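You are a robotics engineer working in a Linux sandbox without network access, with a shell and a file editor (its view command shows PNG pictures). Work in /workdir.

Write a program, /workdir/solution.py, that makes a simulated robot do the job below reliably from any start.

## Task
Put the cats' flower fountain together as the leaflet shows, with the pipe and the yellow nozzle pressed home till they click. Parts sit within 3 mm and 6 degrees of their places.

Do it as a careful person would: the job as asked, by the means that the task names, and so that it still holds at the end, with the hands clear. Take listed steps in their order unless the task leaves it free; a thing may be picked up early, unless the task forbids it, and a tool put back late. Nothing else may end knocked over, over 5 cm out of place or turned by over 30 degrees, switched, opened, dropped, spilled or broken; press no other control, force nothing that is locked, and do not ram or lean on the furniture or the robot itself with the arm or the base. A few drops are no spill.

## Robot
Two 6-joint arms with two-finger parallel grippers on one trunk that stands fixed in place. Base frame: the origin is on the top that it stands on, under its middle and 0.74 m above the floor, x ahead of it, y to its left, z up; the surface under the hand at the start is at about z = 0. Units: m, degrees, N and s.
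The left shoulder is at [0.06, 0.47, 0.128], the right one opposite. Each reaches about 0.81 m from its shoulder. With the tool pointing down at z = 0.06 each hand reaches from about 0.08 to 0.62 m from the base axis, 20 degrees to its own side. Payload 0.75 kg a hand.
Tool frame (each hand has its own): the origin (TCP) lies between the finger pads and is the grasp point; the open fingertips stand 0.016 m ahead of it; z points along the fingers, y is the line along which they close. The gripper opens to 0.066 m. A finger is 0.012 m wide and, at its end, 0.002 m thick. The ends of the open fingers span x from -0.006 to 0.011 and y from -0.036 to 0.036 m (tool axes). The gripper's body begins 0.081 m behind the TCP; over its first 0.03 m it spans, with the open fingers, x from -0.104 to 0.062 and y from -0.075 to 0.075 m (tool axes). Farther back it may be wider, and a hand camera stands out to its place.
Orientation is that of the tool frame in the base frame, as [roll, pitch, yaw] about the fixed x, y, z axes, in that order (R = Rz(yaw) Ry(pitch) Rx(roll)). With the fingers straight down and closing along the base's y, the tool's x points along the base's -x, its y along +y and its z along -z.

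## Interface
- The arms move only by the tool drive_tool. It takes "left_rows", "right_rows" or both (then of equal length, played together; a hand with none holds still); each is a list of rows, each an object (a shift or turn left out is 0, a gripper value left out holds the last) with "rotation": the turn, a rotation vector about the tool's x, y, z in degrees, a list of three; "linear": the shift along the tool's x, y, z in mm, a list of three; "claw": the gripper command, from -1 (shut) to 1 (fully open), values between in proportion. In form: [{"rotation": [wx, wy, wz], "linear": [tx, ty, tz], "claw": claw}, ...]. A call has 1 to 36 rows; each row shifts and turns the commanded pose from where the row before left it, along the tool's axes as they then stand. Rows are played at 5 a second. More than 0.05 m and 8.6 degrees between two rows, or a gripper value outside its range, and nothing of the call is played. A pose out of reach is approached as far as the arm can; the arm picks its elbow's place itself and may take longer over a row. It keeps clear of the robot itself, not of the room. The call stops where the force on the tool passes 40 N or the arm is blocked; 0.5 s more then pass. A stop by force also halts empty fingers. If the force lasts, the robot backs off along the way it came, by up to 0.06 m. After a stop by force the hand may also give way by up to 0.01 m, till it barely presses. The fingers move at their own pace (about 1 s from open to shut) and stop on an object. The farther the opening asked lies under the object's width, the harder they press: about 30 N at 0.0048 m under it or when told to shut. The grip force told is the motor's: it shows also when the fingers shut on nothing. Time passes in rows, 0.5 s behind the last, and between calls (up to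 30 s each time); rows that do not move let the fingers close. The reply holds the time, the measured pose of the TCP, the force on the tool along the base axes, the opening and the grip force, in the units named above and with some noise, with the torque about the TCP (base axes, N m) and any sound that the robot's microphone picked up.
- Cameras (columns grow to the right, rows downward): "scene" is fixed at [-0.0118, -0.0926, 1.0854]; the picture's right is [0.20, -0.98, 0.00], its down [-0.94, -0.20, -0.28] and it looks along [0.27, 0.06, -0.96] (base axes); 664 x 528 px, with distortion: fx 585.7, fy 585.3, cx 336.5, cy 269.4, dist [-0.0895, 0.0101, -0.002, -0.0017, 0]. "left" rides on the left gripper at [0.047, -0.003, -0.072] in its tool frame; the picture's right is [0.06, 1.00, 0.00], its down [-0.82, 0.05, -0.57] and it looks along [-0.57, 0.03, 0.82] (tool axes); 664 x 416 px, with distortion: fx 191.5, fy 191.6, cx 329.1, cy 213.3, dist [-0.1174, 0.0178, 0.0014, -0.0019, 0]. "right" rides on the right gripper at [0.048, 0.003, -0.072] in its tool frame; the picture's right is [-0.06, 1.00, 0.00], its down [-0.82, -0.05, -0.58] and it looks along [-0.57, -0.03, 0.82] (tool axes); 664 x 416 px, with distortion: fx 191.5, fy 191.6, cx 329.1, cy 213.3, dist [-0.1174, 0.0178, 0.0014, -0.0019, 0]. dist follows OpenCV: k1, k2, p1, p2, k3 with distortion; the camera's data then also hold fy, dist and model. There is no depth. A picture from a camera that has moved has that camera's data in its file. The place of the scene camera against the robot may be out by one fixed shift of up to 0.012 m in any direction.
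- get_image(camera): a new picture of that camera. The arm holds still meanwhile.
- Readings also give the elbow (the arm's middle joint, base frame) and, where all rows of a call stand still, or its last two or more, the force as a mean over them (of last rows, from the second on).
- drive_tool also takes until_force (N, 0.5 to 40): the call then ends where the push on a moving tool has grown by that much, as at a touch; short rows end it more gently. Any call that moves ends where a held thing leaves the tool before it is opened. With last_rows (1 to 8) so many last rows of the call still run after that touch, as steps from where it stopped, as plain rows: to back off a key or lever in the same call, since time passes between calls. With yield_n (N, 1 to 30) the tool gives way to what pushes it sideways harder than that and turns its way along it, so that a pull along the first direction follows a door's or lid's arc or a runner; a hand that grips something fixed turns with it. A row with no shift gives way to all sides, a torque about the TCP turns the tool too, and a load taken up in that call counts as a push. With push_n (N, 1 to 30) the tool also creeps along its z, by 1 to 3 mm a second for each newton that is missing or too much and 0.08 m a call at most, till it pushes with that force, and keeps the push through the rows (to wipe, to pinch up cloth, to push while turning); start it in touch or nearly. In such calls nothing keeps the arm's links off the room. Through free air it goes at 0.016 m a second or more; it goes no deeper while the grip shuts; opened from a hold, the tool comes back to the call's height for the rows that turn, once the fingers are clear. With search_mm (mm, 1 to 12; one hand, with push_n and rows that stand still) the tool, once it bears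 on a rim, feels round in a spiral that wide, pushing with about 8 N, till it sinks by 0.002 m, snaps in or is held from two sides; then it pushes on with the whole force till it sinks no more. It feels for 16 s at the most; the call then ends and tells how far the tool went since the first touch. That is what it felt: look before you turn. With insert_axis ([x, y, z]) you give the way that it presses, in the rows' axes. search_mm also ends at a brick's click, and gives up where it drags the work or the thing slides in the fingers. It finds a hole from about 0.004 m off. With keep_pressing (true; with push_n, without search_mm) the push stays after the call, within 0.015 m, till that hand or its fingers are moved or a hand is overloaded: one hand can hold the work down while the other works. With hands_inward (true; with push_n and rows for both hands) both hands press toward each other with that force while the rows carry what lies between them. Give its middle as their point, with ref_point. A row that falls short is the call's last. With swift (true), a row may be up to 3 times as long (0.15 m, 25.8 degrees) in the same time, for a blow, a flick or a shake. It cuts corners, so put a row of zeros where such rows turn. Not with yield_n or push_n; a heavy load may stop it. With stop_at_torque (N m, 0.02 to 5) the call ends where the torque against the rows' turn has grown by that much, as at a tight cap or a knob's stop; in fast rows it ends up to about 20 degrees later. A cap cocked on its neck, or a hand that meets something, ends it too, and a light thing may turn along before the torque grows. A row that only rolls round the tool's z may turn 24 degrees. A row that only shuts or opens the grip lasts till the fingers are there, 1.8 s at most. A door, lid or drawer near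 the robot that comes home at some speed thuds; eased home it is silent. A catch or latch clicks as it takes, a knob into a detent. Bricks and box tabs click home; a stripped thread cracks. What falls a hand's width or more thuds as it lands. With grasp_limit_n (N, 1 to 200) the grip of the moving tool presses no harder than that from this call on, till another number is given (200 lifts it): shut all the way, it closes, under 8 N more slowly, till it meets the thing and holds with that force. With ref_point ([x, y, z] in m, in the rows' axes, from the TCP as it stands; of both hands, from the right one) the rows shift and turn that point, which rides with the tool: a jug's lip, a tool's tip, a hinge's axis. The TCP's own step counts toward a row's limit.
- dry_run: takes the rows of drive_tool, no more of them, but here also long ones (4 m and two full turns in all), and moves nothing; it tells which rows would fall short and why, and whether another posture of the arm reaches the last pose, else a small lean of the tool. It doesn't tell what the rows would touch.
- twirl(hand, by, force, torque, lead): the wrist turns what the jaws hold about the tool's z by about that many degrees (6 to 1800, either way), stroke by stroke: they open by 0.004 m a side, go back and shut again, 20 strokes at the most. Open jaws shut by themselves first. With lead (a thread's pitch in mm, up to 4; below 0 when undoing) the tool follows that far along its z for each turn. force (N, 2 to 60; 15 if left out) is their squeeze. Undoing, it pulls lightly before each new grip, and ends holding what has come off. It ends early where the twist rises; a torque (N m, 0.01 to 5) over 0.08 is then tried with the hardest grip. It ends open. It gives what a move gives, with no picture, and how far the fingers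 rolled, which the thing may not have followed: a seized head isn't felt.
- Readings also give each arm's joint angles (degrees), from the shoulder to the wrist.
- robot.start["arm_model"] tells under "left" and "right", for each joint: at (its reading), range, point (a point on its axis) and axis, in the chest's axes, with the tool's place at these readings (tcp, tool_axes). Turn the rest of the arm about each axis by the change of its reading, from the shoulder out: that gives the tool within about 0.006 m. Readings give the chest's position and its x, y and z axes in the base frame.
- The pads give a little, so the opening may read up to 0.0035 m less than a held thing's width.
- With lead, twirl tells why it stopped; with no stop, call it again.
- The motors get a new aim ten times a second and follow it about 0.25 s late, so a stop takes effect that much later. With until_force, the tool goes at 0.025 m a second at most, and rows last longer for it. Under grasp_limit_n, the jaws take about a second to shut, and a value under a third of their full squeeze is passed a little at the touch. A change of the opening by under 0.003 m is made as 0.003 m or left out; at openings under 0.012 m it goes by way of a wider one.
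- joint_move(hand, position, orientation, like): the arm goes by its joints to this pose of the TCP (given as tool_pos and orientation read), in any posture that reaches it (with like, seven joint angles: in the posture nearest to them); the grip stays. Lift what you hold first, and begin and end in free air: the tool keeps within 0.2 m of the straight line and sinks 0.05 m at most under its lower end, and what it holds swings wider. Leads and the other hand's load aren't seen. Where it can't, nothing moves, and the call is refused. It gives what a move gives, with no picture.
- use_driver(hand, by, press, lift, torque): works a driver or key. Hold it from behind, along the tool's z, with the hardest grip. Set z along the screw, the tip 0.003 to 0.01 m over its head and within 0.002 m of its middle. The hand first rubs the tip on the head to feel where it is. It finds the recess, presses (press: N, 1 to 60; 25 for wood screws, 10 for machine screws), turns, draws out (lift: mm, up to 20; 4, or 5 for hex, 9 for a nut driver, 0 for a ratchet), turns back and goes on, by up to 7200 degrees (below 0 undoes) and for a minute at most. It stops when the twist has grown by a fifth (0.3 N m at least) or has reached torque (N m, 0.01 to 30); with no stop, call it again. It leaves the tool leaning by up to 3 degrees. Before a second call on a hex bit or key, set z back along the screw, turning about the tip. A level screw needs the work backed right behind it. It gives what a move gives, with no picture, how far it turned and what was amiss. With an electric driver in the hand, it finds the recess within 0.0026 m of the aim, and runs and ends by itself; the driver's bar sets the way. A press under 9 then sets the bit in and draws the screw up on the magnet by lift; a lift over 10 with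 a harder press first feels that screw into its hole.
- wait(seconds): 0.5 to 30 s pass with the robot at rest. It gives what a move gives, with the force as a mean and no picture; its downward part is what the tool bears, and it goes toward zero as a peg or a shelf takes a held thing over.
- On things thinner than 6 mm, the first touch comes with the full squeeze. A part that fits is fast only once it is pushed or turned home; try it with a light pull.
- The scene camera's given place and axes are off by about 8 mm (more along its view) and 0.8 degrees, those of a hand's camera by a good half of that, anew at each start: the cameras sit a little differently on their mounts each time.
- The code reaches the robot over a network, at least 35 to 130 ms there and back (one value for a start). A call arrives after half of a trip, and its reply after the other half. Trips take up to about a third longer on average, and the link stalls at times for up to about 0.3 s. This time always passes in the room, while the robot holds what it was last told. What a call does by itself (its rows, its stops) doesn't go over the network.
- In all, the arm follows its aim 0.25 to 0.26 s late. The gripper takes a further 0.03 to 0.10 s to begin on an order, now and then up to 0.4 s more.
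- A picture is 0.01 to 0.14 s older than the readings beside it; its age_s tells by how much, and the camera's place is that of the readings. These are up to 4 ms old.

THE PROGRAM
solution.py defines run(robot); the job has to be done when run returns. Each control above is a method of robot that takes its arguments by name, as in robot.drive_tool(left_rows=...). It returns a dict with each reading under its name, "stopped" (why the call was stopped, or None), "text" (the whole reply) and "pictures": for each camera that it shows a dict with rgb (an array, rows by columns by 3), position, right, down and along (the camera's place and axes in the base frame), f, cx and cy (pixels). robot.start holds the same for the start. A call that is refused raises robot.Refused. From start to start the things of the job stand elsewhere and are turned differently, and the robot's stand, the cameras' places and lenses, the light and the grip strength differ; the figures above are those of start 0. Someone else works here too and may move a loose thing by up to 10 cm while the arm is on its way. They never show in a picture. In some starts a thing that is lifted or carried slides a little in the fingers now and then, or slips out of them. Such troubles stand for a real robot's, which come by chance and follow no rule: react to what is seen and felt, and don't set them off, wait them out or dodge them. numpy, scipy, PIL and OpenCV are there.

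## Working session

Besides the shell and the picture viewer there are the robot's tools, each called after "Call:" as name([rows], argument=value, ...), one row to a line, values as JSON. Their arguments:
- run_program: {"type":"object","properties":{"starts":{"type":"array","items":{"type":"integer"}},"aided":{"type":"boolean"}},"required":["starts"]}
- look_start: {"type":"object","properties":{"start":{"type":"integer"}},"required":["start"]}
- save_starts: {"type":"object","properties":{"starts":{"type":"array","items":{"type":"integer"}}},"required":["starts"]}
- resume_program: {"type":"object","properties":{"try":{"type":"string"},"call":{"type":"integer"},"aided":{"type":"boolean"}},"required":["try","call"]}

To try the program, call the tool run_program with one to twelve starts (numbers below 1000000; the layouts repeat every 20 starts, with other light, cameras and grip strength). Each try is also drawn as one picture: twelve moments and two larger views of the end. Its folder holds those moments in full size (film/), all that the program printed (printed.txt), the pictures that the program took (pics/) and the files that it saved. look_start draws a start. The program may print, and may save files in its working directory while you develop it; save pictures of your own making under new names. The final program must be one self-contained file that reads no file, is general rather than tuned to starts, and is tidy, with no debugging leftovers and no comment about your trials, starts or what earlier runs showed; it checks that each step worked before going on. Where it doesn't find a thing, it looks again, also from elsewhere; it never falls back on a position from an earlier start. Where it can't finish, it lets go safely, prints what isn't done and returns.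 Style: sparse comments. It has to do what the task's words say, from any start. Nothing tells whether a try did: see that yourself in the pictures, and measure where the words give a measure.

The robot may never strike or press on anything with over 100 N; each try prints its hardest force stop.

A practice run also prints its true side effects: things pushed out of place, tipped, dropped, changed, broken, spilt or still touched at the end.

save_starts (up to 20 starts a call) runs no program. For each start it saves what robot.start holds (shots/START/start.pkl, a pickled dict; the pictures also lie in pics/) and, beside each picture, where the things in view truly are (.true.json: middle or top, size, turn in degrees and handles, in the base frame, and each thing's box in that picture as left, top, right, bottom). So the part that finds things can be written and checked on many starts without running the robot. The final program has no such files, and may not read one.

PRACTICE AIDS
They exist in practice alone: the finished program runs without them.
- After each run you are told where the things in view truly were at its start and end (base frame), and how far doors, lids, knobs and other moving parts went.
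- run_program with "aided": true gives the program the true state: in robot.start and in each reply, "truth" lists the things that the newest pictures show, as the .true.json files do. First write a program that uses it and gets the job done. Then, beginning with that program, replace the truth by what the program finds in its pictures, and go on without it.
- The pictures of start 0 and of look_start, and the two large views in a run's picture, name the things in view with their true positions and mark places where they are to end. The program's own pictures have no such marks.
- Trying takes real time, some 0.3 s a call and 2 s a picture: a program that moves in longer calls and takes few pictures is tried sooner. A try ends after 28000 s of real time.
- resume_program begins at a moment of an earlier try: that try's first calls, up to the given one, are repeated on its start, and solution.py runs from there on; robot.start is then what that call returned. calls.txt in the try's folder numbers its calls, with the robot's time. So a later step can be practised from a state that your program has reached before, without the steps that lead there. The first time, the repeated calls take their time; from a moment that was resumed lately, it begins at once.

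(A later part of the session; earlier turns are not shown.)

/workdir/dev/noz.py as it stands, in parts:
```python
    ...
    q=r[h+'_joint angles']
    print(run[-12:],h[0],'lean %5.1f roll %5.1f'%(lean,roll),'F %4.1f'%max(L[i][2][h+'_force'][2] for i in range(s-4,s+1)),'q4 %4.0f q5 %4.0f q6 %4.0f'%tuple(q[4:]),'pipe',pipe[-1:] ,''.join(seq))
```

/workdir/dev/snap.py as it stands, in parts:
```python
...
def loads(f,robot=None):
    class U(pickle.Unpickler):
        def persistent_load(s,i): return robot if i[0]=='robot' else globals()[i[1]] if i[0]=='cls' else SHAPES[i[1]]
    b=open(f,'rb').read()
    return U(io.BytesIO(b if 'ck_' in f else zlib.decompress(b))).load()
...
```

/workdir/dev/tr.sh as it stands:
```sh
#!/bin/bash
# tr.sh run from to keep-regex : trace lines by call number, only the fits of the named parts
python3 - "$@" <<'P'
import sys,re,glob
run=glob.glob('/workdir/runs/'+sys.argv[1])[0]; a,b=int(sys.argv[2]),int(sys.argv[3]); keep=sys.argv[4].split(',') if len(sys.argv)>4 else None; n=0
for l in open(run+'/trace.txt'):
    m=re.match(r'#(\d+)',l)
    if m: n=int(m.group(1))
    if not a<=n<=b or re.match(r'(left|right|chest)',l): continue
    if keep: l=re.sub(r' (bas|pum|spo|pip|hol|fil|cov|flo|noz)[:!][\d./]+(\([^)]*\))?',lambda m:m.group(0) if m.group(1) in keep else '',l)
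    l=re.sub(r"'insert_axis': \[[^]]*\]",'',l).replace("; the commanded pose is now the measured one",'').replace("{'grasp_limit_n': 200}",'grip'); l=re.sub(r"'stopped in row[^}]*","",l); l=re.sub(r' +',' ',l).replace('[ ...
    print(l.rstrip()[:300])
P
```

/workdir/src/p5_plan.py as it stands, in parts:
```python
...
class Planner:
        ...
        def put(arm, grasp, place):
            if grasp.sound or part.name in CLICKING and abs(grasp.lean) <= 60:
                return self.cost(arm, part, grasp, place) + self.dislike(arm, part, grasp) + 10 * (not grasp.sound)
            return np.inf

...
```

```bash
cd /workdir; ls runs/033_start229 | grep -v "^[os]0"; cat runs/033_start229/printed.txt; tail -5 runs/033_start229/calls.txt | cut -c1-300; tail -6 runs/033_start229/trace.txt | cut -c1-200; sed -i "s/L\[i\]\[2\]\[h+'_force'\]\[2\]/L[i][2].get(h+'_force',[0,0,0])[2]/" dev/noz.py; python3 dev/noz.py '033*' '031_start2*'; python3 dev/end.py '033_start22[0-8]'; python3 dev/end.py '033_start23*';  for r in runs/033*; do echo $r $(grep -E "== push|WEAK" $r/trace.txt | awk '{print $2,$3,$4,$5";"}'); done
```

```text
calls.txt
ck_104_advance.pkl
ck_119_put.pkl
ck_129_insert.pkl
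ck_142_advance.pkl
ck_156_put.pkl
ck_27_advance.pkl
ck_33_advance.pkl
ck_33_recover.pkl
ck_66_advance.pkl
ck_82_put.pkl
ck_91_insert.pkl
film
film.png
pics
printed.txt
solution.py
trace.txt
Trouble with the pump: the pump is not where it was.
152 290.9 s get_image
153 292.4 s drive_tool
154 294.4 s drive_tool
155 294.5 s get_image
156 297.1 s drive_tool
#153 t292.4 l 3 grip [ 273.6  240.4   52.1] F [ 2.1 -1.8  5.4] w11.0  
#154 t294.4 l 7  [ 274.5  239.6   78.9] F [ 0.8  1.2 -5.6] w11.0  
#155 LEFT pip:0.62/56/1.2(-3.2 2.0 -0.5 y0.0 t1/1) cov:0.98/55/0.5
#156 t297.1 l 8  [ 273.4  240.0  168.6] F [ 0.4 -0.6 -5.4] w11.0  
== plan pipe [288.2 -43.8  36.0]/38 call 156
== put pipe left call 156
031_start202 l lean -17.1 roll  -4.8 F 18.2 q4    1 q5   74 q6   12 pipe [0] 0111112|1122
031_start203 l lean -16.6 roll  -7.2 F  0.0 q4  -18 q5   87 q6  131 pipe [2] 222213|44
031_start205 l lean -18.3 roll  -2.3 F 21.3 q4    1 q5   70 q6    6 pipe [0] 1111122|1111
031_start209 l lean -19.4 roll  -0.8 F 20.1 q4    2 q5   66 q6   -4 pipe [0] 0001100|0000
031_start212 l lean -11.3 roll  -0.9 F 17.1 q4    0 q5   82 q6    2 pipe [0] 0110011|0000
033_start220 r lean -10.1 roll  -1.1 F 13.6 q4    3 q5   80 q6  -23 pipe [0] 121212121212|11
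033_start221 r lean  -8.3 roll   0.0 F 12.1 q4    7 q5   80 q6  -53 pipe [] 0000000|12
033_start222 r lean  -7.8 roll   3.3 F 16.1 q4    3 q5   80 q6    4 pipe [0] 2233333|9
033_start224 r lean  -2.5 roll  -0.2 F 18.4 q4    2 q5   82 q6  -79 pipe [0] 1111111|2
033_start226 l lean  -3.1 roll   2.2 F 16.3 q4   -3 q5   82 q6    7 pipe [0] 1122222|6
033_start227 l lean  -2.3 roll   4.2 F 19.0 q4   -5 q5   90 q6   33 pipe [0] 1111111|9
033_start231 l lean -43.4 roll   2.5 F 15.7 q4    9 q5   40 q6  -17 pipe [0] 1111111|1111
033_start233 r lean  -2.4 roll   3.2 F 25.5 q4    3 q5   87 q6   -3 pipe [0] 1111111|3
033_start235 r lean  -1.9 roll  -2.2 F 22.5 q4    0 q5   84 q6  -60 pipe [0] 0000000|1
033_start237 r lean -20.0 roll   3.3 F 16.9 q4    3 q5   65 q6   -0 pipe [0] 1111111|6
033_start238 r lean  -4.0 roll  -0.8 F 17.5 q4   -4 q5   84 q6   55 pipe [0] 1111111|5
033_start220 snaps 2  nozzle(1 1 1 y0 t11)
033_start221 snaps 2  nozzle(0 1 1 y0 t12)
033_start222 snaps 2  nozzle(2 0 1 y0 t9)
033_start224 snaps 2 
033_start226 snaps 2  nozzle(1 -1 0 y0 t6)
033_start227 snaps 2  nozzle(1 0 1 y0 t9)
033_start231 snaps 2 
033_start233 snaps 2  nozzle(-1 -0 0 y0 t3)
033_start235 snaps 2 
033_start237 snaps 2  nozzle(0 -0 1 y0 t6)
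033_start238 snaps 2  nozzle(0 0 0 y0 t5)
runs/033_start220 WEAK PRESS False ; push pipe call 190; WEAK PRESS False ; push nozzle call 482; push nozzle call 511;
runs/033_start221 WEAK PRESS False ; push pipe call 149; WEAK PRESS False ; push nozzle call 445;
runs/033_start222 WEAK PRESS False ; push pipe call 197; WEAK PRESS False ; push nozzle call 507;
runs/033_start224 WEAK PRESS False ; push pipe call 277; WEAK PRESS False ; push nozzle call 612;
runs/033_start226 WEAK PRESS False ; push pipe call 157; WEAK PRESS False ; push nozzle call 459;
runs/033_start227 WEAK PRESS False ; push pipe call 145; WEAK PRESS False ; push nozzle call 458;
runs/033_start229
runs/033_start231 WEAK PRESS False ; push pipe call 189; WEAK PRESS True ;
runs/033_start233 WEAK PRESS False ; push pipe call 191; WEAK PRESS False ; push nozzle call 512;
runs/033_start235 WEAK PRESS False ; push pipe call 190; WEAK PRESS False ; push nozzle call 515;
runs/033_start237 WEAK PRESS False ; push pipe call 194; WEAK PRESS False ; push nozzle call 483;
runs/033_start238 WEAK PRESS False ; push pipe call 189; WEAK PRESS False ; push nozzle call 499;
```

```bash
cd /workdir/dev; export OMP_NUM_THREADS=1; grep -n -A6 "^def level" ../src/p1_shapes.py; cat > t22.py <<'E'
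from snap import *
import resource
class R:
    def drive_tool(s,**k): raise KeyError('call %s rows'%[len(v) for v in k.values() if isinstance(v,list)])
job,a,n=loads('/workdir/runs/033_start229/ck_156_put.pkl',R())
t=time.time()
try: job.put(*a)
except KeyError as e: print(e)
print(time.time()-t,resource.getrusage(resource.RUSAGE_SELF).ru_maxrss/1e3,'MB')
E
timeout 300 python3 t22.py; ls -la --time-style=full-iso ../runs/033_start229/{trace.txt,ck_156_put.pkl,s0005.pkl,printed.txt,film.png} ../runs/033_start227/{trace.txt,s0005.pkl} ../runs/033_start231/{trace.txt,s0005.pkl}; df -h /workdir | tail -1; free -m; for r in 220 221 222 226 227 237 238; do n=$(grep "HEARD snap" ../runs/033_start$r/trace.txt | tail -1| sed 's/#\([0-9]*\).*/\1/'); echo $r $n $(bash tr.sh 033_start$r $n $((n+12)) noz | grep -E "noz[:!]"); done
```

```text
90:def level(T):
91-    return shift(*T[:3, 3]) @ turn(Z, yaw_of(T))
92-
93-
94-def apart(A, B):
95-    change = as_twist(inv(A) @ B)
96-    return norm(change[:3]) + 100 * norm(change[3:])
'call [18] rows'
1.46498441696167 149.796 MB
-rw-r--r-- 1 agent agent    6499 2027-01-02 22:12:07.393225873 +0000 ../runs/033_start227/s0005.pkl
-rw-r--r-- 1 agent agent   47506 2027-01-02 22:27:45.289260152 +0000 ../runs/033_start227/trace.txt
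-rw-r--r-- 1 agent agent  169497 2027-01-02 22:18:39.557240206 +0000 ../runs/033_start229/ck_156_put.pkl
-rw-r--r-- 1 agent agent 1547956 1970-01-01 00:00:00.000000000 +0000 ../runs/033_start229/film.png
-rw-r--r-- 1 agent agent      53 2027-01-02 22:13:42.557229351 +0000 ../runs/033_start229/printed.txt
-rw-r--r-- 1 agent agent    6486 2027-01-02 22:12:08.605225917 +0000 ../runs/033_start229/s0005.pkl
-rw-r--r-- 1 agent agent   18525 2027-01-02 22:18:39.541240205 +0000 ../runs/033_start229/trace.txt
-rw-r--r-- 1 agent agent    6476 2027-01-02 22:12:20.553226354 +0000 ../runs/033_start231/s0005.pkl
-rw-r--r-- 1 agent agent   48860 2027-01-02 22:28:16.653261298 +0000 ../runs/033_start231/trace.txt
/dev/vda        252G   15G   67G  18% /
               total        used        free      shared  buff/cache   available
Mem:            3984         451        3330          13         485        3533
Swap:              0           0           0
220 523 #527 RIGHT noz:0.97/40/1.5(0.1 -0.6 0.8 y0.0 t11/11)
221 459 #463 RIGHT noz:0.93/29/2.5(-0.3 1.5 -1.9 y0.0 t3/12)
222 522 #526 RIGHT noz:0.97/38/3.1(0.5 3.2 -0.0 y0.0 t5/9)
226 476 #480 LEFT noz:0.97/33/2.4(-4.8 6.6 -0.1 y0.0 t4/6)
227 474 #478 LEFT noz:0.97/38/3.6(4.5 8.4 -0.7 y0.0 t7/9)
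237 500 #504 RIGHT noz:0.84/36/2.6(0.3 -0.2 -0.9 y0.0 t3/6)
238 518 #522 RIGHT noz:0.97/46/2.8(6.4 -1.1 1.6 y0.0 t6/5)
```

```bash
cd /workdir && wc -l src/* && cat src/p6_task.py
```

```text
  310 src/p1_shapes.py
  291 src/p2_vision.py
  255 src/p3_arm.py
  264 src/p4_eyes.py
  211 src/p5_plan.py
  532 src/p6_task.py
 1863 total


# ---------------------------------------------------------------- the job

# A part's place in the basin, and how far above it the part meets what guides it.
SEATS = {
    'pump': ((8, 0, 6), 8),
    'sponge': ((47, 0, 6), 8),
    'pipe': ((0, 0, 36), 11),
    'holder': ((0, 0, 54), 80),
    'filter': ((56.5, 0, 3.9), 5),
    'cover': ((0, 0, 79), 53),
    'flower': ((0, 0, 107), 27),
    'nozzle': ((0, 0, 126), 9),
}
THREADED = ('holder', 'cover', 'flower', 'nozzle')
ASIDE = [(0, 0), (0, 0), (1.3, 0), (-1.3, 0), (0, 1.3), (0, -1.3)]
LOOKOUTS = [np.array([x, y, 10]) for x in (290, 400, 190) for y in (0, 150, -150, 300, -300, 450, -450)]


class Job:
    def __init__(self, robot):
        self.robot, self.belief = robot, Belief()
        self.arms = [Arm(robot, self.belief, name, self.on_reply) for name in ('left', 'right')]
        names = 'basin pump sponge pipe holder filter filter cover flower nozzle tray tray cup'.split()
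        self.parts = [Part(self.belief, name) for name in names]
        self.basin, self.pump, _, self.pipe, self.holder, _, _, self.cover = self.parts[:8]
        self.steps, self.trays, self.cup = self.parts[1:10], self.parts[10:12], self.parts[12]
        self.eyes = Eyes(robot, self.belief, self.arms, self.parts)
        self.planner = Planner(self.arms, self.parts)
        self.done, self.clicks, self.adrift = [], 0, False

    def on_reply(self, reply):
        heard = str(reply.get('heard'))
        self.clicks += heard.count('snap') - heard.count('pop')
        for arm in self.arms:
            arm.read(reply)

    def other(self, arm):
        return self.arms[arm is self.arms[0]]

    # Moving and looking

    def rise(self, arm):
        missing = self.planner.ceiling(arm.load) - arm.lowest(arm.tool.world)
        if missing > 4:
            self.check(arm, arm.slide(shift(z=missing) @ arm.tool.world, 18))

    def go(self, arm, goal):
        if apart(goal, arm.tool.world) > 12:
            self.rise(arm)
            self.check(arm, arm.travel(goal))

    def check(self, arm, reply):
        if reply['stopped']:
            arm.drive([{}] * 5)
        self.check_grip(arm)
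        if reply['stopped']:
            raise Trouble(f'the {arm.name} arm was {reply["stopped"]}')

    def rest(self, *arms):
        for arm in arms:
            self.go(arm, shift(280, 440 * arm.side, 240) @ DOWN)

    def view(self, target, slant, *wanted, side=0):
        """Looks at a place with the nearest free hand that can."""
        for arm in sorted(self.arms, key=lambda arm: -arm.side * target[1]):
            if not arm.load:
                self.rest(self.other(arm))
                tool = self.planner.lookout(arm, target, self.other(arm).balls(), slant, side)
                if tool is not None:
                    self.go(arm, tool)
                    return self.eyes.look(arm.camera, *wanted)
        return self.eyes.look(self.eyes.scene)

    def search(self, parts):
        """Looks for parts from above, then from ever more places, till a hand's camera has seen each."""
        hints = [tray.middle for tray in self.trays if tray.known] + LOOKOUTS
        views = [(target, slant) for slant in (12, 32) for target in hints]
        self.rest(*self.arms)
        picture = self.eyes.look(self.eyes.scene)
        for _ in range(len(views)):
            for part in parts:
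                if not part.known:
                    self.eyes.find(picture, part)
            parts = [part for part in parts if not (picture.camera.arm and picture.sure(part))]
            if not parts:
                return
            found = [part for part in parts if part.known]
            target, slant = (found[0].middle, 12) if found else views.pop(0)
            picture = self.view(target, slant, *found)
            if found and found[0] not in picture.seen:
                found[0].known = False
        raise Trouble('not found: ' + ', '.join(part.name for part in parts))

    def orient(self, part):
        """Settles which way round a part stands whose outline is the same both ways."""
        votes = 0
        for slant in (None, 8, 20, 0, 30):
            picture = self.eyes.look(self.eyes.scene) if slant is None else self.view(part.middle, slant, part)
            votes += self.eyes.turned(picture, part)
            if slant is not None and abs(votes) > 25:
                break
        if votes > 0:
            part.move(turn(Z, 180))

    def survey(self):
        for arm in self.arms:
            self.eyes.calibrate(arm)
        self.search([self.cover, self.holder, self.basin])
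        self.rest(*self.arms)
        picture = self.eyes.look(self.eyes.scene)
        for tray, part in zip(self.trays, (self.cover, self.holder)):
            self.eyes.find_tray(picture, tray, part)
        self.orient(self.basin)
        self.search(sorted((part for part in self.steps if not part.known), key=lambda part: -part.shape.size))
        self.cup.parent, self.cup.known = self.pipe, True
        self.cup.attach(None)
        self.orient(self.pump)

    def recover(self, part):
        """Finds a part that has fallen or was moved, however it lies."""
        lost = np.append(part.middle[:2], 30)
        self.rest(*self.arms)
        for target in [None, lost] + sorted(LOOKOUTS, key=lambda target: norm(target - lost)):
            picture = self.eyes.look(self.eyes.scene) if target is None else self.view(target, 10)
            guesses = self.eyes.guess(picture, part, lost)
            if guesses and guesses[0][0] > 0.5 and self.confirm(part, guesses):
                return
        raise Trouble(f'the {part.name} is nowhere to be seen')

    def confirm(self, part, guesses):
        """Looks at the best guess from three sides, and adopts the pose that suits all views."""
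        middle, views = part.shape.middle, []
        target = carry(guesses[0][1], middle)
        for slant, side in ((5, 0), (28, -40), (28, 40)):
            picture = self.view(target, slant, side=side)
            guesses = guesses if views else guesses + self.eyes.guess(picture, part, target)
            views.append((picture, picture.camera.world, self.eyes.viewer(picture, part)))
        verdicts = [self.eyes.judge(part, views, T) for _, T in guesses if norm((carry(T, middle) - target)[:2]) < 100]
        upright = 0.04 if part.dropped else 0.12
        merit, T = max(verdicts, key=lambda verdict: verdict[0] + upright * (tilt_of(verdict[1]) < 10))
        part.known = merit > 0.5
        if part.known:
            part.reset(None, T, spread(2.5, 2.5, 3, 3))
            missed = self.eyes.look(picture.camera, part).missed
            part.flatten()
            # It may have knocked its neighbours away.
            for other, fit in missed.items():
                if other in self.steps and other is not part and other.state == 'loose' and fit.quality < 0.2:
                    self.lose(other)
        return part.known

    def find_fountain(self):
        """Finds the basin again, with all that is in it."""
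        top = self.cover if self.cover in self.done else self.basin
        self.rest(*self.arms)
        for slant in (12, 25, 5, 35):
            self.basin.loosen(spread(40, 0, 0, 12))
            self.eyes.look(self.eyes.scene, top)
            if self.view(self.basin.middle, slant, top).sure(top):
                self.adrift = False
                return
        raise Trouble('the basin is nowhere to be seen')

    # Taking

    def fetch(self, part):
        """Takes a part and lifts it."""
        try:
            arm, grasp, *_ = self.planner.plan(part, self.seat(part))
        except Trouble:
            self.lose(part)
            raise
        self.rest(self.other(arm))
        self.go(arm, self.planner.above(part, part.world, grasp.T))
        arm.grip(grasp.opening)
        try:
            self.approach(arm, part, grasp)
            arm.grip(0, grasp.squeeze)
            if not 0.55 * grasp.width < arm.width < grasp.width + 5:
                arm.grip(grasp.opening)
                raise Trouble(f'the grip on the {part.name} failed')
        except Trouble:
            if part.known:
                part.shunned.append((arm, grasp.T))
            self.rise(arm)
            self.lose(part)
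            raise
        self.hold(arm, part, grasp)
        arm.slide(shift(z=25) @ arm.tool.world, 5)
        self.inspect(arm, [arm.camera])
        self.rise(arm)

    def approach(self, arm, part, grasp):
        """Brings the open fingers down round a part, looking on the way."""
        seen, lift = False, (arm.tool.world - part.world @ grasp.T)[2, 3]
        for k, height in enumerate((min(45, lift), 12, 0)):
            picture = self.eyes.look(arm.camera, part)
            seen |= part in picture.seen
            if part in picture.missed or k and not seen:
                part.known = False
                raise Trouble(f'the {part.name} is not where it was')
            reply = arm.slide(shift(z=height) @ part.world @ grasp.T, 12 if height else 5)
            if reply['stopped'] or arm.force[2] > 15:
                raise Trouble(f'the hand is blocked over the {part.name}')
        self.eyes.look(arm.camera, part)
        arm.settle(part.world @ grasp.T, 1.2, grasp.pad)
        if grasp.depth < 8:
            arm.slide(shift(z=-2) @ part.world @ grasp.T, 1, touching=True)
        self.eyes.look(arm.camera, part)

    def hold(self, arm, part, grasp):
        """Closing has centred the part between the fingers and set it square to them."""
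        arm.load, arm.held_width = part, arm.width
        part.state, part.grasp, part.origin = 'held', grasp, part.world
        if part.name == 'sponge' and not grasp.yaw % 180:
            part.shape = SHAPES['squeezed sponge']
        part.attach(arm.tool)
        part.loosen(spread(0.7, 0.5, 1.5, 1.5))
        closing, pad = grasp.T[:3, 1], carry(grasp.T, grasp.pad)
        ways = [np.append(closing, np.cross(pad, closing)) / 0.2, np.append((0, 0, 0), np.cross(Z, closing)) / (0.5 * DEG)]
        if len(GRIPS[part.name][1]) < len(ROUND):
            ways.append(np.append((0, 0, 0), Z) / (0.7 * DEG))
        self.belief.constrain(part, arm.tool, inv(grasp.T), np.transpose(ways) @ ways)

    def lose(self, part):
        part.attach(None)
        part.state, part.known, part.shape = 'loose', False, SHAPES[part.name]

    def check_grip(self, arm):
        if arm.load and arm.width < 0.6 * arm.held_width:
            part, arm.load = arm.load, None
            part.dropped = True
            self.lose(part)
            raise Trouble(f'the {part.name} has slipped out of the fingers')

    def inspect(self, arm, cameras, *wanted):
        """Looks how the load lies in the fingers."""
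        self.check_grip(arm)
        arm.load.loosen(spread(0.2, 0.2, 0.3, 0.25))
        pictures = []
        for camera in cameras:
            clear = any(picture.sure(arm.load, 0.68) for picture in pictures)
            pictures.append(self.eyes.look(camera, *wanted, *([] if clear else [arm.load])))
        return pictures

    # Putting

    def seat(self, part):
        place = SEATS[part.name][0]
        if part.name == 'filter':
            return self.holder.world @ turn(Z, 180 * (self.steps.index(part) % 2)) @ shift(*place)
        return self.basin.world @ shift(*place)

    def depth(self, part):
        return part.world[2, 3] - self.seat(part)[2, 3]

    def goal(self, part, height):
        """The tool's pose that holds the part this far above its seat."""
        T = shift(z=height) @ level(self.seat(part)) @ turn(Z, part.turned)
        if part.name in THREADED:
            axis = carry(self.pipe.world, Z * (T[2, 3] - self.pipe.world[2, 3]).clip(0, 98))
            guided = np.interp(SEATS[part.name][1] - height, (12, 30), (1, 0.3))
            T[:2, 3] += guided * (axis - T[:3, 3])[:2]
        elif part is self.pipe:
            T[:2, 3] = carry(self.pump.world, np.array([-8, 0, 41]))[:2]
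        return shift(*part.aside) @ T @ inv(part.T)

    def post(self, arm, part, high):
        """Sets the other hand where its camera sees the part go in."""
        helper, low = self.other(arm), self.goal(part, 0)
        poses, hull = [high, low] + arm.route(arm.tool.world, high), part.shape.hull
        balls = [arm.balls(T, arm.angles(T)[0]) for T in poses] + [(carry(T @ part.T, hull), np.full(len(hull), 5)) for T in poses]
        target = (self.goal(part, SEATS[part.name][1]) @ part.T)[:3, 3]
        tool = self.planner.lookout(helper, target, [np.concatenate(some) for some in zip(*balls)], 55)
        if tool is None:
            self.rest(helper)
            return []
        self.go(helper, tool)
        self.eyes.look(helper.camera, self.basin)
        return [helper.camera]

    def watch(self, arm, cameras, strict=False):
        family = [self.basin] + self.done
        pictures = self.inspect(arm, cameras, *family)
        if strict and not any(picture.sure(part) for picture in pictures for part in family):
            pictures.append(self.eyes.look(self.eyes.scene, *family))
        seen = [part for picture in pictures for part in family if part in picture.seen]
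        missed = [part for picture in pictures for part in family if part in picture.missed]
        if not seen and (strict or missed) or strict and len(missed) > len(seen):
            self.adrift = True
            raise Trouble('the basin is not where it was')
        return pictures

    def put(self, part, arm):
        mouth, cameras = SEATS[part.name][1], [arm.camera]
        part.aside = (0, 0)
        high = self.planner.above(part, self.goal(part, 0) @ part.T, inv(part.T))
        if part.name in THREADED or part is self.pipe:
            self.rise(arm)
            cameras += self.post(arm, part, high)
        else:
            self.rest(self.other(arm))
        self.go(arm, high)
        pictures = self.watch(arm, cameras, True)
        if part in pictures[0].missed and not any(part in picture.seen for picture in pictures):
            self.set_down(part, arm, part.origin)
            part.dropped = True
            self.lose(part)
            raise Trouble(f'the {part.name} lay askew in the fingers')
        for height in (mouth + 16, mouth + 6):
            arm.slide(self.goal(part, height), 8)
            self.watch(arm, cameras)
        for attempt, part.aside in enumerate(ASIDE):
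            self.align(part, arm, mouth + 3.5)
            if self.insert(part, arm, cameras, attempt):
                return self.release(arm, self.basin)
            arm.slide(shift(z=max(2, mouth + 6 - self.depth(part))) @ arm.tool.world, 3, touching=True)
            arm.load.loosen(spread(0.5, 0.7, 1.5, 1))
            self.watch(arm, cameras)
        part.shunned.append((arm, inv(part.T)))
        raise Trouble(f'the {part.name} does not go in')

    def align(self, part, arm, height):
        """Brings the part over its place in like strokes, in which the joints' friction repeats."""
        goal = self.goal(part, height)
        for k in range(5):
            arm.stroke(goal, 1 / (k + 1.5))
            miss = (arm.tool.world @ part.T - goal @ part.T)[:3, 3]
            if norm(miss * (1, 1, 0.15)) < 0.6 + 0.15 * k:
                return

    def lower(self, part, arm, end):
        """Lowers a part step by step; False if it bears on something first."""
        height = self.depth(part)
        while height > end:
            height = max(end, height - (6 if 9 < height < SEATS[part.name][1] - 5 else 3))
            arm.slide(self.goal(part, height), 1.5, touching=True)
            self.check_grip(arm)
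            if self.depth(part) - height > (3 if arm.force[2] > 7 else 6.5):
                return False
        return True

    def nudge(self, part, arm, cameras):
        """Slides a plate that bears on the basin's rim away from its high side."""
        for step in (1.5, 2.5):
            if 2.5 < self.depth(part) < 8.5:
                way = 60 * part.world[:2, 2] + (self.seat(part) - part.world)[:2, 3]
                arm.slide(shift(*step * way / norm(way)) @ self.goal(part, -5), 1.5, touching=True)
                self.inspect(arm, cameras)

    def insert(self, part, arm, cameras, attempt):
        if part.name in ('holder', 'cover'):
            if not self.lower(part, arm, 37 if part is self.holder else 13):
                return False
            self.watch(arm, cameras)
        self.lower(part, arm, -5)
        if self.depth(part) > 3.5 and attempt % 3 == 1 and part.name in ('pump', 'pipe', 'filter'):
            arm.feel()
        firm, wedged = part.name in CLICKING and part.grasp.sound, False
        if firm and not self.clicked(part) and self.depth(part) < CLICKING[part.name]:
            arm.press(self.goal(part, 0), lambda: self.clicked(part))
            wedged = self.depth(part) < 5
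            # It may have slid up in the fingers.
            part.move(shift(z=max(0, (0 if self.clicked(part) else 2.5) - self.depth(part))))
            part.loosen(spread(0.5, 1.5, 1.5, 1))
        self.inspect(arm, cameras)
        if part is self.cover:
            self.nudge(part, arm, cameras)
        return wedged or self.clicked(part) or not firm and self.depth(part) < CLICKING.get(part.name, 2.8)

    def wedged(self, part):
        """Whether a part that clicks stands so far in that pulling it would lift the pump."""
        T = inv(self.seat(part)) @ part.world
        return part.name in CLICKING and part.state != 'held' and norm(T[:2, 3]) < 6 and T[2, 3] < 6 and tilt_of(T) < 12

    def push(self, part):
        """Presses a part home with the shut fingers on its top."""
        arm, touch = self.planner.presser(part)
        part.shunned.append((arm, touch.T))
        self.rest(self.other(arm))
        self.go(arm, shift(z=45) @ part.world @ touch.T)
        if not self.eyes.look(arm.camera, part, self.basin).seen:
            self.adrift = True
            raise Trouble('the basin is not where it was')
        for height in (25, 12):
            self.check(arm, arm.slide(shift(z=height) @ part.world @ touch.T))
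            self.eyes.look(arm.camera, part)
        arm.grip(0)
        arm.settle(shift(z=4) @ part.world @ touch.T, 1, touch.pad, 4)
        arm.slide(shift(z=-1) @ part.world @ touch.T, 1.5, touching=True)
        arm.press(part.world @ touch.T, lambda: self.clicked(part))
        arm.slide(shift(z=30) @ arm.tool.world, 6)
        arm.grip(40)
        part.loosen(spread(0.5, 2.5, 1.5, 1))
        picture = self.eyes.look(arm.camera, part)
        if not self.clicked(part):
            self.shown_seated(part, [picture])

    def clicked(self, part):
        return part.name in CLICKING and self.clicks > (part is not self.pipe)

    def release(self, arm, parent):
        part, opening = arm.load, arm.load.grasp.opening
        arm.relax()
        arm.load = None
        part.attach(parent)
        part.loosen(spread(0.7, 1, 1, 1.5))
        part.state, part.shape = 'put', SHAPES[part.name]
        for _ in range(3):
            arm.grip(opening)
            if arm.width > opening - 4:
                break
            arm.grip(part.grasp.width + 1)
            arm.slide(shift(z=4) @ arm.tool.world, 2)
        arm.slide(shift(z=30) @ arm.tool.world, 6)
        part.loosen(spread(0.5, 0.7, 0.7, 1))
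        pictures = [self.eyes.look(arm.camera, part)]
        self.rise(arm)
        pictures.append(self.eyes.look(arm.camera, part))
        if part is self.pump and tilt_of(part.world) < 10 and self.eyes.turned(pictures[-1], part) > 10:
            part.move(turn(Z, 180))
        return pictures

    def set_down(self, part, arm, place):
        self.rest(self.other(arm))
        self.go(arm, self.planner.above(part, place, inv(part.T)))
        self.inspect(arm, [arm.camera])
        arm.slide(shift(z=8) @ place @ inv(part.T), 12)
        arm.slide(shift(z=-2) @ place @ inv(part.T), 2, touching=True)
        self.check_grip(arm)
        self.release(arm, None)
        part.flatten()
        part.state = 'loose'

    # Checking

    def astray(self, part):
        T, period = inv(self.seat(part)) @ part.world, part.shape.period
        return (norm(T[:2, 3]) > 3.5 or not -4.5 < T[2, 3] < 2.2 or tilt_of(T) > (2.2 if part.shape.size > 60 else 4.5)
                or bool(period) and abs(wrap(yaw_of(T), period)) > 4.5)

    def shown_seated(self, part, pictures):
        """Whether the pictures show the part in its place; in doubt, more are taken."""
        for slant in (25, 45):
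            if any(picture.sure(part) for picture in pictures) and not self.astray(part):
                break
            pictures = pictures + [self.view(part.middle, slant, part, self.basin)]
        if not any(part in picture.seen for picture in pictures):
            self.lose(part)
        return part.known and not self.astray(part)

    def seated(self, part, pictures):
        """Whether the part is home, by its click if it has one; if so, that is added to the belief."""
        if not (self.clicked(part) if part.name in CLICKING else self.shown_seated(part, pictures)):
            return False
        T = shift(*(inv(self.basin.world) @ self.seat(part))[:3, 3]) @ turn(Z, yaw_of(part.T))
        sigma = spread(1.3, 0.4, 1 if part.name in CLICKING else 0.4, 1e3)
        if not part.known or self.astray(part):
            part.reset(self.basin, T, spread(1.3, 1, 1.5, 1))
        self.belief.constrain(part, self.basin, T, np.diag(sigma ** -2))
        part.state, part.known = 'seated', True
        return True

    def advance(self, part):
        """Takes the part one step nearer to its place; True once it sits there."""
        for arm in self.arms:
            self.check_grip(arm)
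        if self.clicked(part):
            for arm in self.arms:
                if arm.load:
                    self.release(arm, self.basin)
            return self.seated(part, [])
        if self.adrift:
            self.find_fountain()
        if not part.known:
            self.recover(part)
            for other in self.steps:
                with contextlib.suppress(Trouble):
                    if not other.known:
                        self.recover(other)
        if self.wedged(part):
            self.push(part)
            return False
        if part.state != 'held':
            self.fetch(part)
        seat = self.seat(part)
        arm, _, place, home = self.planner.plan(part, seat)
        if not home:
            self.set_down(part, arm, place)
            return False
        part.turned = yaw_of(place) - yaw_of(seat)
        if self.seated(part, self.put(part, arm)):
            return True
        part.shunned.append((arm, part.grasp.T))
        return False

    def install(self, part):
        for _ in range(18):
            try:
                if self.advance(part):
                    return self.done.append(part)
            except Trouble as trouble:
                print(f'Trouble with the {part.name}: {trouble}.')
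        raise Trouble(f'the {part.name} would not go into its place')

    def work(self):
        self.survey()
        for part in self.steps:
            self.install(part)

    def withdraw(self):
        """Puts back what a hand still holds, and takes both hands away."""
        for arm in self.arms * 2:
            with contextlib.suppress(Trouble, self.robot.Refused):
                if arm.load:
                    self.set_down(arm.load, arm, arm.load.origin)
        for arm in self.arms * 2:
            with contextlib.suppress(Trouble, self.robot.Refused):
                self.rest(arm)


def run(robot):
    job = Job(robot)
    try:
        job.work()
    except Exception as trouble:
        print(f'Stopped: {trouble}. Not in place:', ', '.join(part.name for part in job.steps if part not in job.done))
    else:
        print('The fountain is put together.')
    job.withdraw()
```

```bash
cd /workdir && cat src/p5_plan.py
```

```text
# ---------------------------------------------------------------- planning

DOWN = turn(Y, 180)
ROUND = range(0, 360, 15)
LEANS = (-10, 0, 10, 20, 30, 38, 45)
ALL_LEANS = sorted({*LEANS, *range(-180, 180, 15), -52, -38, 52, 142})
# The parts that click home, and how far above their places they may bear before that.
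CLICKING = {'pipe': 5, 'nozzle': 11}

# Heights of the grip on the part, the best first, and its width by the hand's yaw.
GRIPS = {
    'pump': ((24,), {0: 34, 90: 40, 180: 34, 270: 40}),
    'sponge': ((26,), {0: 34, 90: 22, 180: 34, 270: 22}),
    'pipe': ((38, 52, 66, 82), dict.fromkeys(ROUND, 12)),
    'holder': ((21,), dict.fromkeys(ROUND, 27)),
    'filter': ((19.5,), {0: 27, 90: 13, 180: 27, 270: 13}),
    'cover': ((22,), dict.fromkeys(ROUND, 38)),
    'flower': ((15,), dict.fromkeys(range(0, 360, 60), 50)),
    'nozzle': ((12,), dict.fromkeys(ROUND, 21.6)),
}
# The robot's trunk and shoulders, and the room behind the work, where the leaflet stands.
TRUNK = disc(50, (0, 900))
FIXTURES = [TRUNK, *[disc(r, (0, h), at=(68, y)) for y in (470, -470) for r, h in ((105, 90), (55, 200))],
            Block((100, 900), 0, (0, 60), at=(625, 0)), Block((100, 900), 0, (0, 280), at=(660, 0))]


class Grasp:
    """A way to hold a part; `depth` is how far the fingertips reach past the place that they grip."""

    def __init__(self, part, height, yaw, lean, depth):
        heights, widths = GRIPS[part.name]
        self.height, self.yaw, self.lean, self.depth, self.width = height, yaw, lean, depth, widths[yaw]
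        self.opening, self.squeeze = min(66, self.width + 6 + depth), 8 if part.name == 'sponge' else 200
        self.sound = depth == 8 and lean in LEANS and not (part.name == 'sponge' and yaw % 180)
        self.cost = (height - heights[0]) / 12 + (8 - depth)
        self.pad = np.array([2.5, 0, 16 - depth])
        self.T = shift(z=height) @ turn(Z, yaw) @ turn(Y, -lean) @ DOWN @ shift(*-self.pad)

    def dip(self, part, place):
        """How far the hand reaches below the part."""
        hand = hand_points(self.opening)
        return part.shape.lowest(place) - (carry(place @ self.T, hand)[:, 2] + 0.09 * (hand[:, 2] - 20)).min()

    def suits(self, part, place):
        """Whether the hand comes from above and stays over what the part lies on."""
        tool, slack = place @ self.T, 6 * (part.state == 'held' and self is part.grasp)
        return tool[2, 2] < -0.45 and abs(tool[2, 1]) < 0.4 and self.dip(part, place) < slack


class Touch:
    """A way to stand on a part's top with the lowest edge of the shut fingers."""

    opening, cost = 0, 0

    def __init__(self, part, yaw, lean):
        self.pad = np.array([3.3 + np.clip(lean / 2.5, -4.9, 4.9), 0, 16])
        self.T = shift(*2 * part.shape.middle) @ turn(Z, yaw) @ turn(Y, -lean) @ DOWN @ shift(*-self.pad)


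class Planner:
    def __init__(self, arms, parts):
        self.arms, self.parts = arms, parts

    def others(self, part):
        return [other for other in self.parts if other.known and other is not part and other.state != 'held']

    def clearance(self, points, part):
        gaps = [block.distance(points).min() for block in FIXTURES] + [points[:, 2].min() + 2]
        for other in self.others(part):
            local = carry(inv(other.world), points)
            near = local[norm(local - other.shape.middle, axis=1) < other.shape.size + 15]
            if len(near):
                gaps.append(other.shape.distance(near).min())
            if other.name == 'tray':
                # Other people's things may stand beyond it.
                y = other.world[1, 3]
                gaps.append(np.maximum(abs(y) + 168 - np.sign(y) * points[:, 1], points[:, 2] - 90).min())
        return min(gaps)

    def ceiling(self, part):
        """The height above which a load passes over everything."""
        return max([carry(other.world, other.shape.hull)[:, 2].max() for other in self.others(part)] + [105]) + 18

    def above(self, part, place, hold):
        """The tool's pose over a place, when it has the pose `hold` on the part."""
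        lowest = min(part.shape.lowest(place), carry(place @ hold, hand_points(66))[:, 2].min() + 10)
        return shift(z=max(25, self.ceiling(part) - lowest)) @ place @ hold

    def cost(self, arm, part, grasp, place):
        """How awkward it is to hold the part at this place and above it."""
        tool = place @ grasp.T
        q, room = arm.angles(tool)
        if room < 3 or (room := min(room, arm.angles(self.above(part, place, grasp.T))[1])) < 3:
            return np.inf
        gap = self.clearance(carry(tool, hand_points(grasp.opening)), part)
        if gap < 1.5 or TRUNK.distance(arm.links(tool, q)).min() < 25:
            return np.inf
        askew = (180 - tilt_of(tool)) / 25 + 20 * abs(tool[2, 1]) + abs(q[[3, 5]]) @ (0.02, 0.005) / DEG
        return max(0, 30 - room) ** 2 / 60 + max(0, 10 - gap) ** 2 / 10 + askew + grasp.cost

    @staticmethod
    def dislike(arm, part, grasp):
        return sum(25 for other, T in part.shunned if other is arm and apart(T, grasp.T) < 30)

    @staticmethod
    def grasps(part, anyhow):
        ways = itertools.product(*GRIPS[part.name], *((ALL_LEANS, (8, 5, 3)) if anyhow else (LEANS, [8])))
        grasps = {way: Grasp(part, *way) for way in ways}
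        return {way: g for way, g in grasps.items() if part.shape.distance(carry(g.T, hand_points(g.opening))).min() > 0.5}

    def depots(self, part, rest):
        """Free places where a part can be put down."""
        places = (shift(x, y) @ turn(Z, yaw) @ rest
                  for x, y, yaw in itertools.product(range(150, 300, 30), range(-200, 201, 40), range(0, 360, 30)))
        free = [place for place in places if self.clearance(carry(place, part.shape.hull) + 3 * Z, part) > 4.9]
        if part.state == 'held' and rest is ONE and tilt_of(part.origin) < 3:
            free.append(part.origin)
        return free

    def plan(self, part, seat):
        """An arm, a grasp, where to take the part, and whether that is its seat or a place to take it anew."""
        awkward = tilt_of(part.world) > 7 or part.state == 'held' and not part.grasp.sound
        for anyhow in (False, True)[bool(awkward):]:
            cost, *plan = self.cheapest(part, seat, self.grasps(part, anyhow))
            if cost < (np.inf if anyhow else 45):
                return plan
        if part.state != 'held':
            raise Trouble(f'no hand can take the {part.name} to its place')
        arm = self.arms[part is self.arms[1].load]
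        part.shunned.append((arm, part.grasp.T))
        return arm, part.grasp, part.origin, False

    def cheapest(self, part, seat, grasps):
        turns = range(0, 360, part.shape.period or 15)

        def put(arm, grasp, place):
            if grasp.sound or part.name in CLICKING and abs(grasp.lean) <= 60:
                return self.cost(arm, part, grasp, place) + self.dislike(arm, part, grasp) + 10 * (not grasp.sound)
            return np.inf

        @functools.cache
        def put_square(arm, way):
            return put(arm, grasps[way], seat) if way in grasps else np.inf

        def finish(arm, g):
            return min(put_square(arm, (g.height, (g.yaw + yaw) % 360, g.lean, g.depth)) for yaw in turns)

        if part.state == 'held':
            arm = self.arms[part is self.arms[1].load]
            part.grasp.T, picks = inv(part.T), {(arm, part.grasp): 4}
            options = [(put(arm, part.grasp, place), arm, part.grasp, place, True)
                       for place in (seat @ turn(Z, yaw) for yaw in turns)]
        else:
            picks = {(arm, g): self.cost(arm, part, g, part.world) + self.dislike(arm, part, g)
                     for g in grasps.values() if g.suits(part, part.world) for arm in self.arms}
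            picks = {pick: cost for pick, cost in picks.items() if cost < np.inf}
            options = [(cost + finish(*pick), *pick, seat, True) for pick, cost in picks.items()]
        best = min(options, key=lambda option: option[0], default=(np.inf,))
        # The pipe is never stood on the table, where it would topple.
        for rest in part.shape.rests[part.name == 'pipe':]:
            firsts = [pick for pick in picks if pick[1].suits(part, rest)]
            if not firsts:
                continue
            first = min(firsts, key=picks.get)
            if picks[first] + (8 if rest is ONE else 16) > best[0]:
                continue
            seconds = {(arm, g): finish(arm, g) for g in grasps.values() if g.suits(part, rest) for arm in self.arms}
            if rest is not ONE and part.name != 'pipe':
                righter = [other for other in part.shape.rests if other[2, 2] > rest[2, 2] + 0.1]
                for (arm, g), cost in seconds.items():
                    if any(g.suits(part, other) for other in righter):
                        seconds[arm, g] = min(cost, 20 - 40 * rest[2, 2].clip(None, 0) + g.cost)
                    seconds[arm, g] += 8
            second = min(seconds, key=seconds.get, default=None)
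            detour = picks[first] + seconds.get(second, np.inf) + 8
            lift = shift(z=max(0, first[1].dip(part, rest)))
            for place in self.depots(part, rest) if detour < best[0] else []:
                cost = detour + self.cost(first[0], part, first[1], lift @ place)
                if cost < best[0]:
                    cost += self.cost(second[0], part, second[1], place)
                if cost < best[0]:
                    best = (cost, *first, lift @ place, False)
        return best

    def presser(self, part):
        """An arm and a touch with which to press on a part."""
        picks = {(arm, touch): self.cost(arm, part, touch, part.world) + self.dislike(arm, part, touch)
                 for arm in self.arms for touch in (Touch(part, yaw, lean) for yaw in ROUND for lean in LEANS)}
        if min(picks.values()) == np.inf:
            raise Trouble(f'no hand can press on the {part.name}')
        return min(picks, key=picks.get)

    def gap(self, arm, tool, busy):
        """The gap between an arm with its tool at this pose and some balls."""
        centres, radii = arm.balls(tool, arm.angles(tool)[0])
        return (cdist(centres, busy[0]) - radii[:, None] - busy[1]).min()

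    def lookout(self, arm, target, busy, slant, side=0):
        """A pose from which a hand sees the target from about this slant and side without being in the way."""
        bearing = np.arctan2(*(target - arm.joints.shoulder)[1::-1]) / DEG
        best = (np.inf, None)
        for aside, pitch, distance in itertools.product(range(-45, 46, 15), (-8, 0, 8, 16), (210, 240, 280, 330)):
            view = shift(*target) @ turn(Z, bearing + aside) @ turn(Y, -slant - pitch) @ shift(z=distance)
            tool = view @ turn(Y, 14) @ DOWN @ shift(*-arm.mount[:3, 3])
            cost = distance / 20 + abs(aside - side) / 15 + abs(pitch) / 6
            if (cost < best[0] and tool[2, 3] > self.ceiling(None) + 20 and arm.angles(tool)[1] > 8
                    and self.gap(arm, tool, busy) > 30 and self.clearance(carry(tool, hand_points(66)), None) > 30):
                best = (cost, tool)
        return best[1]
```

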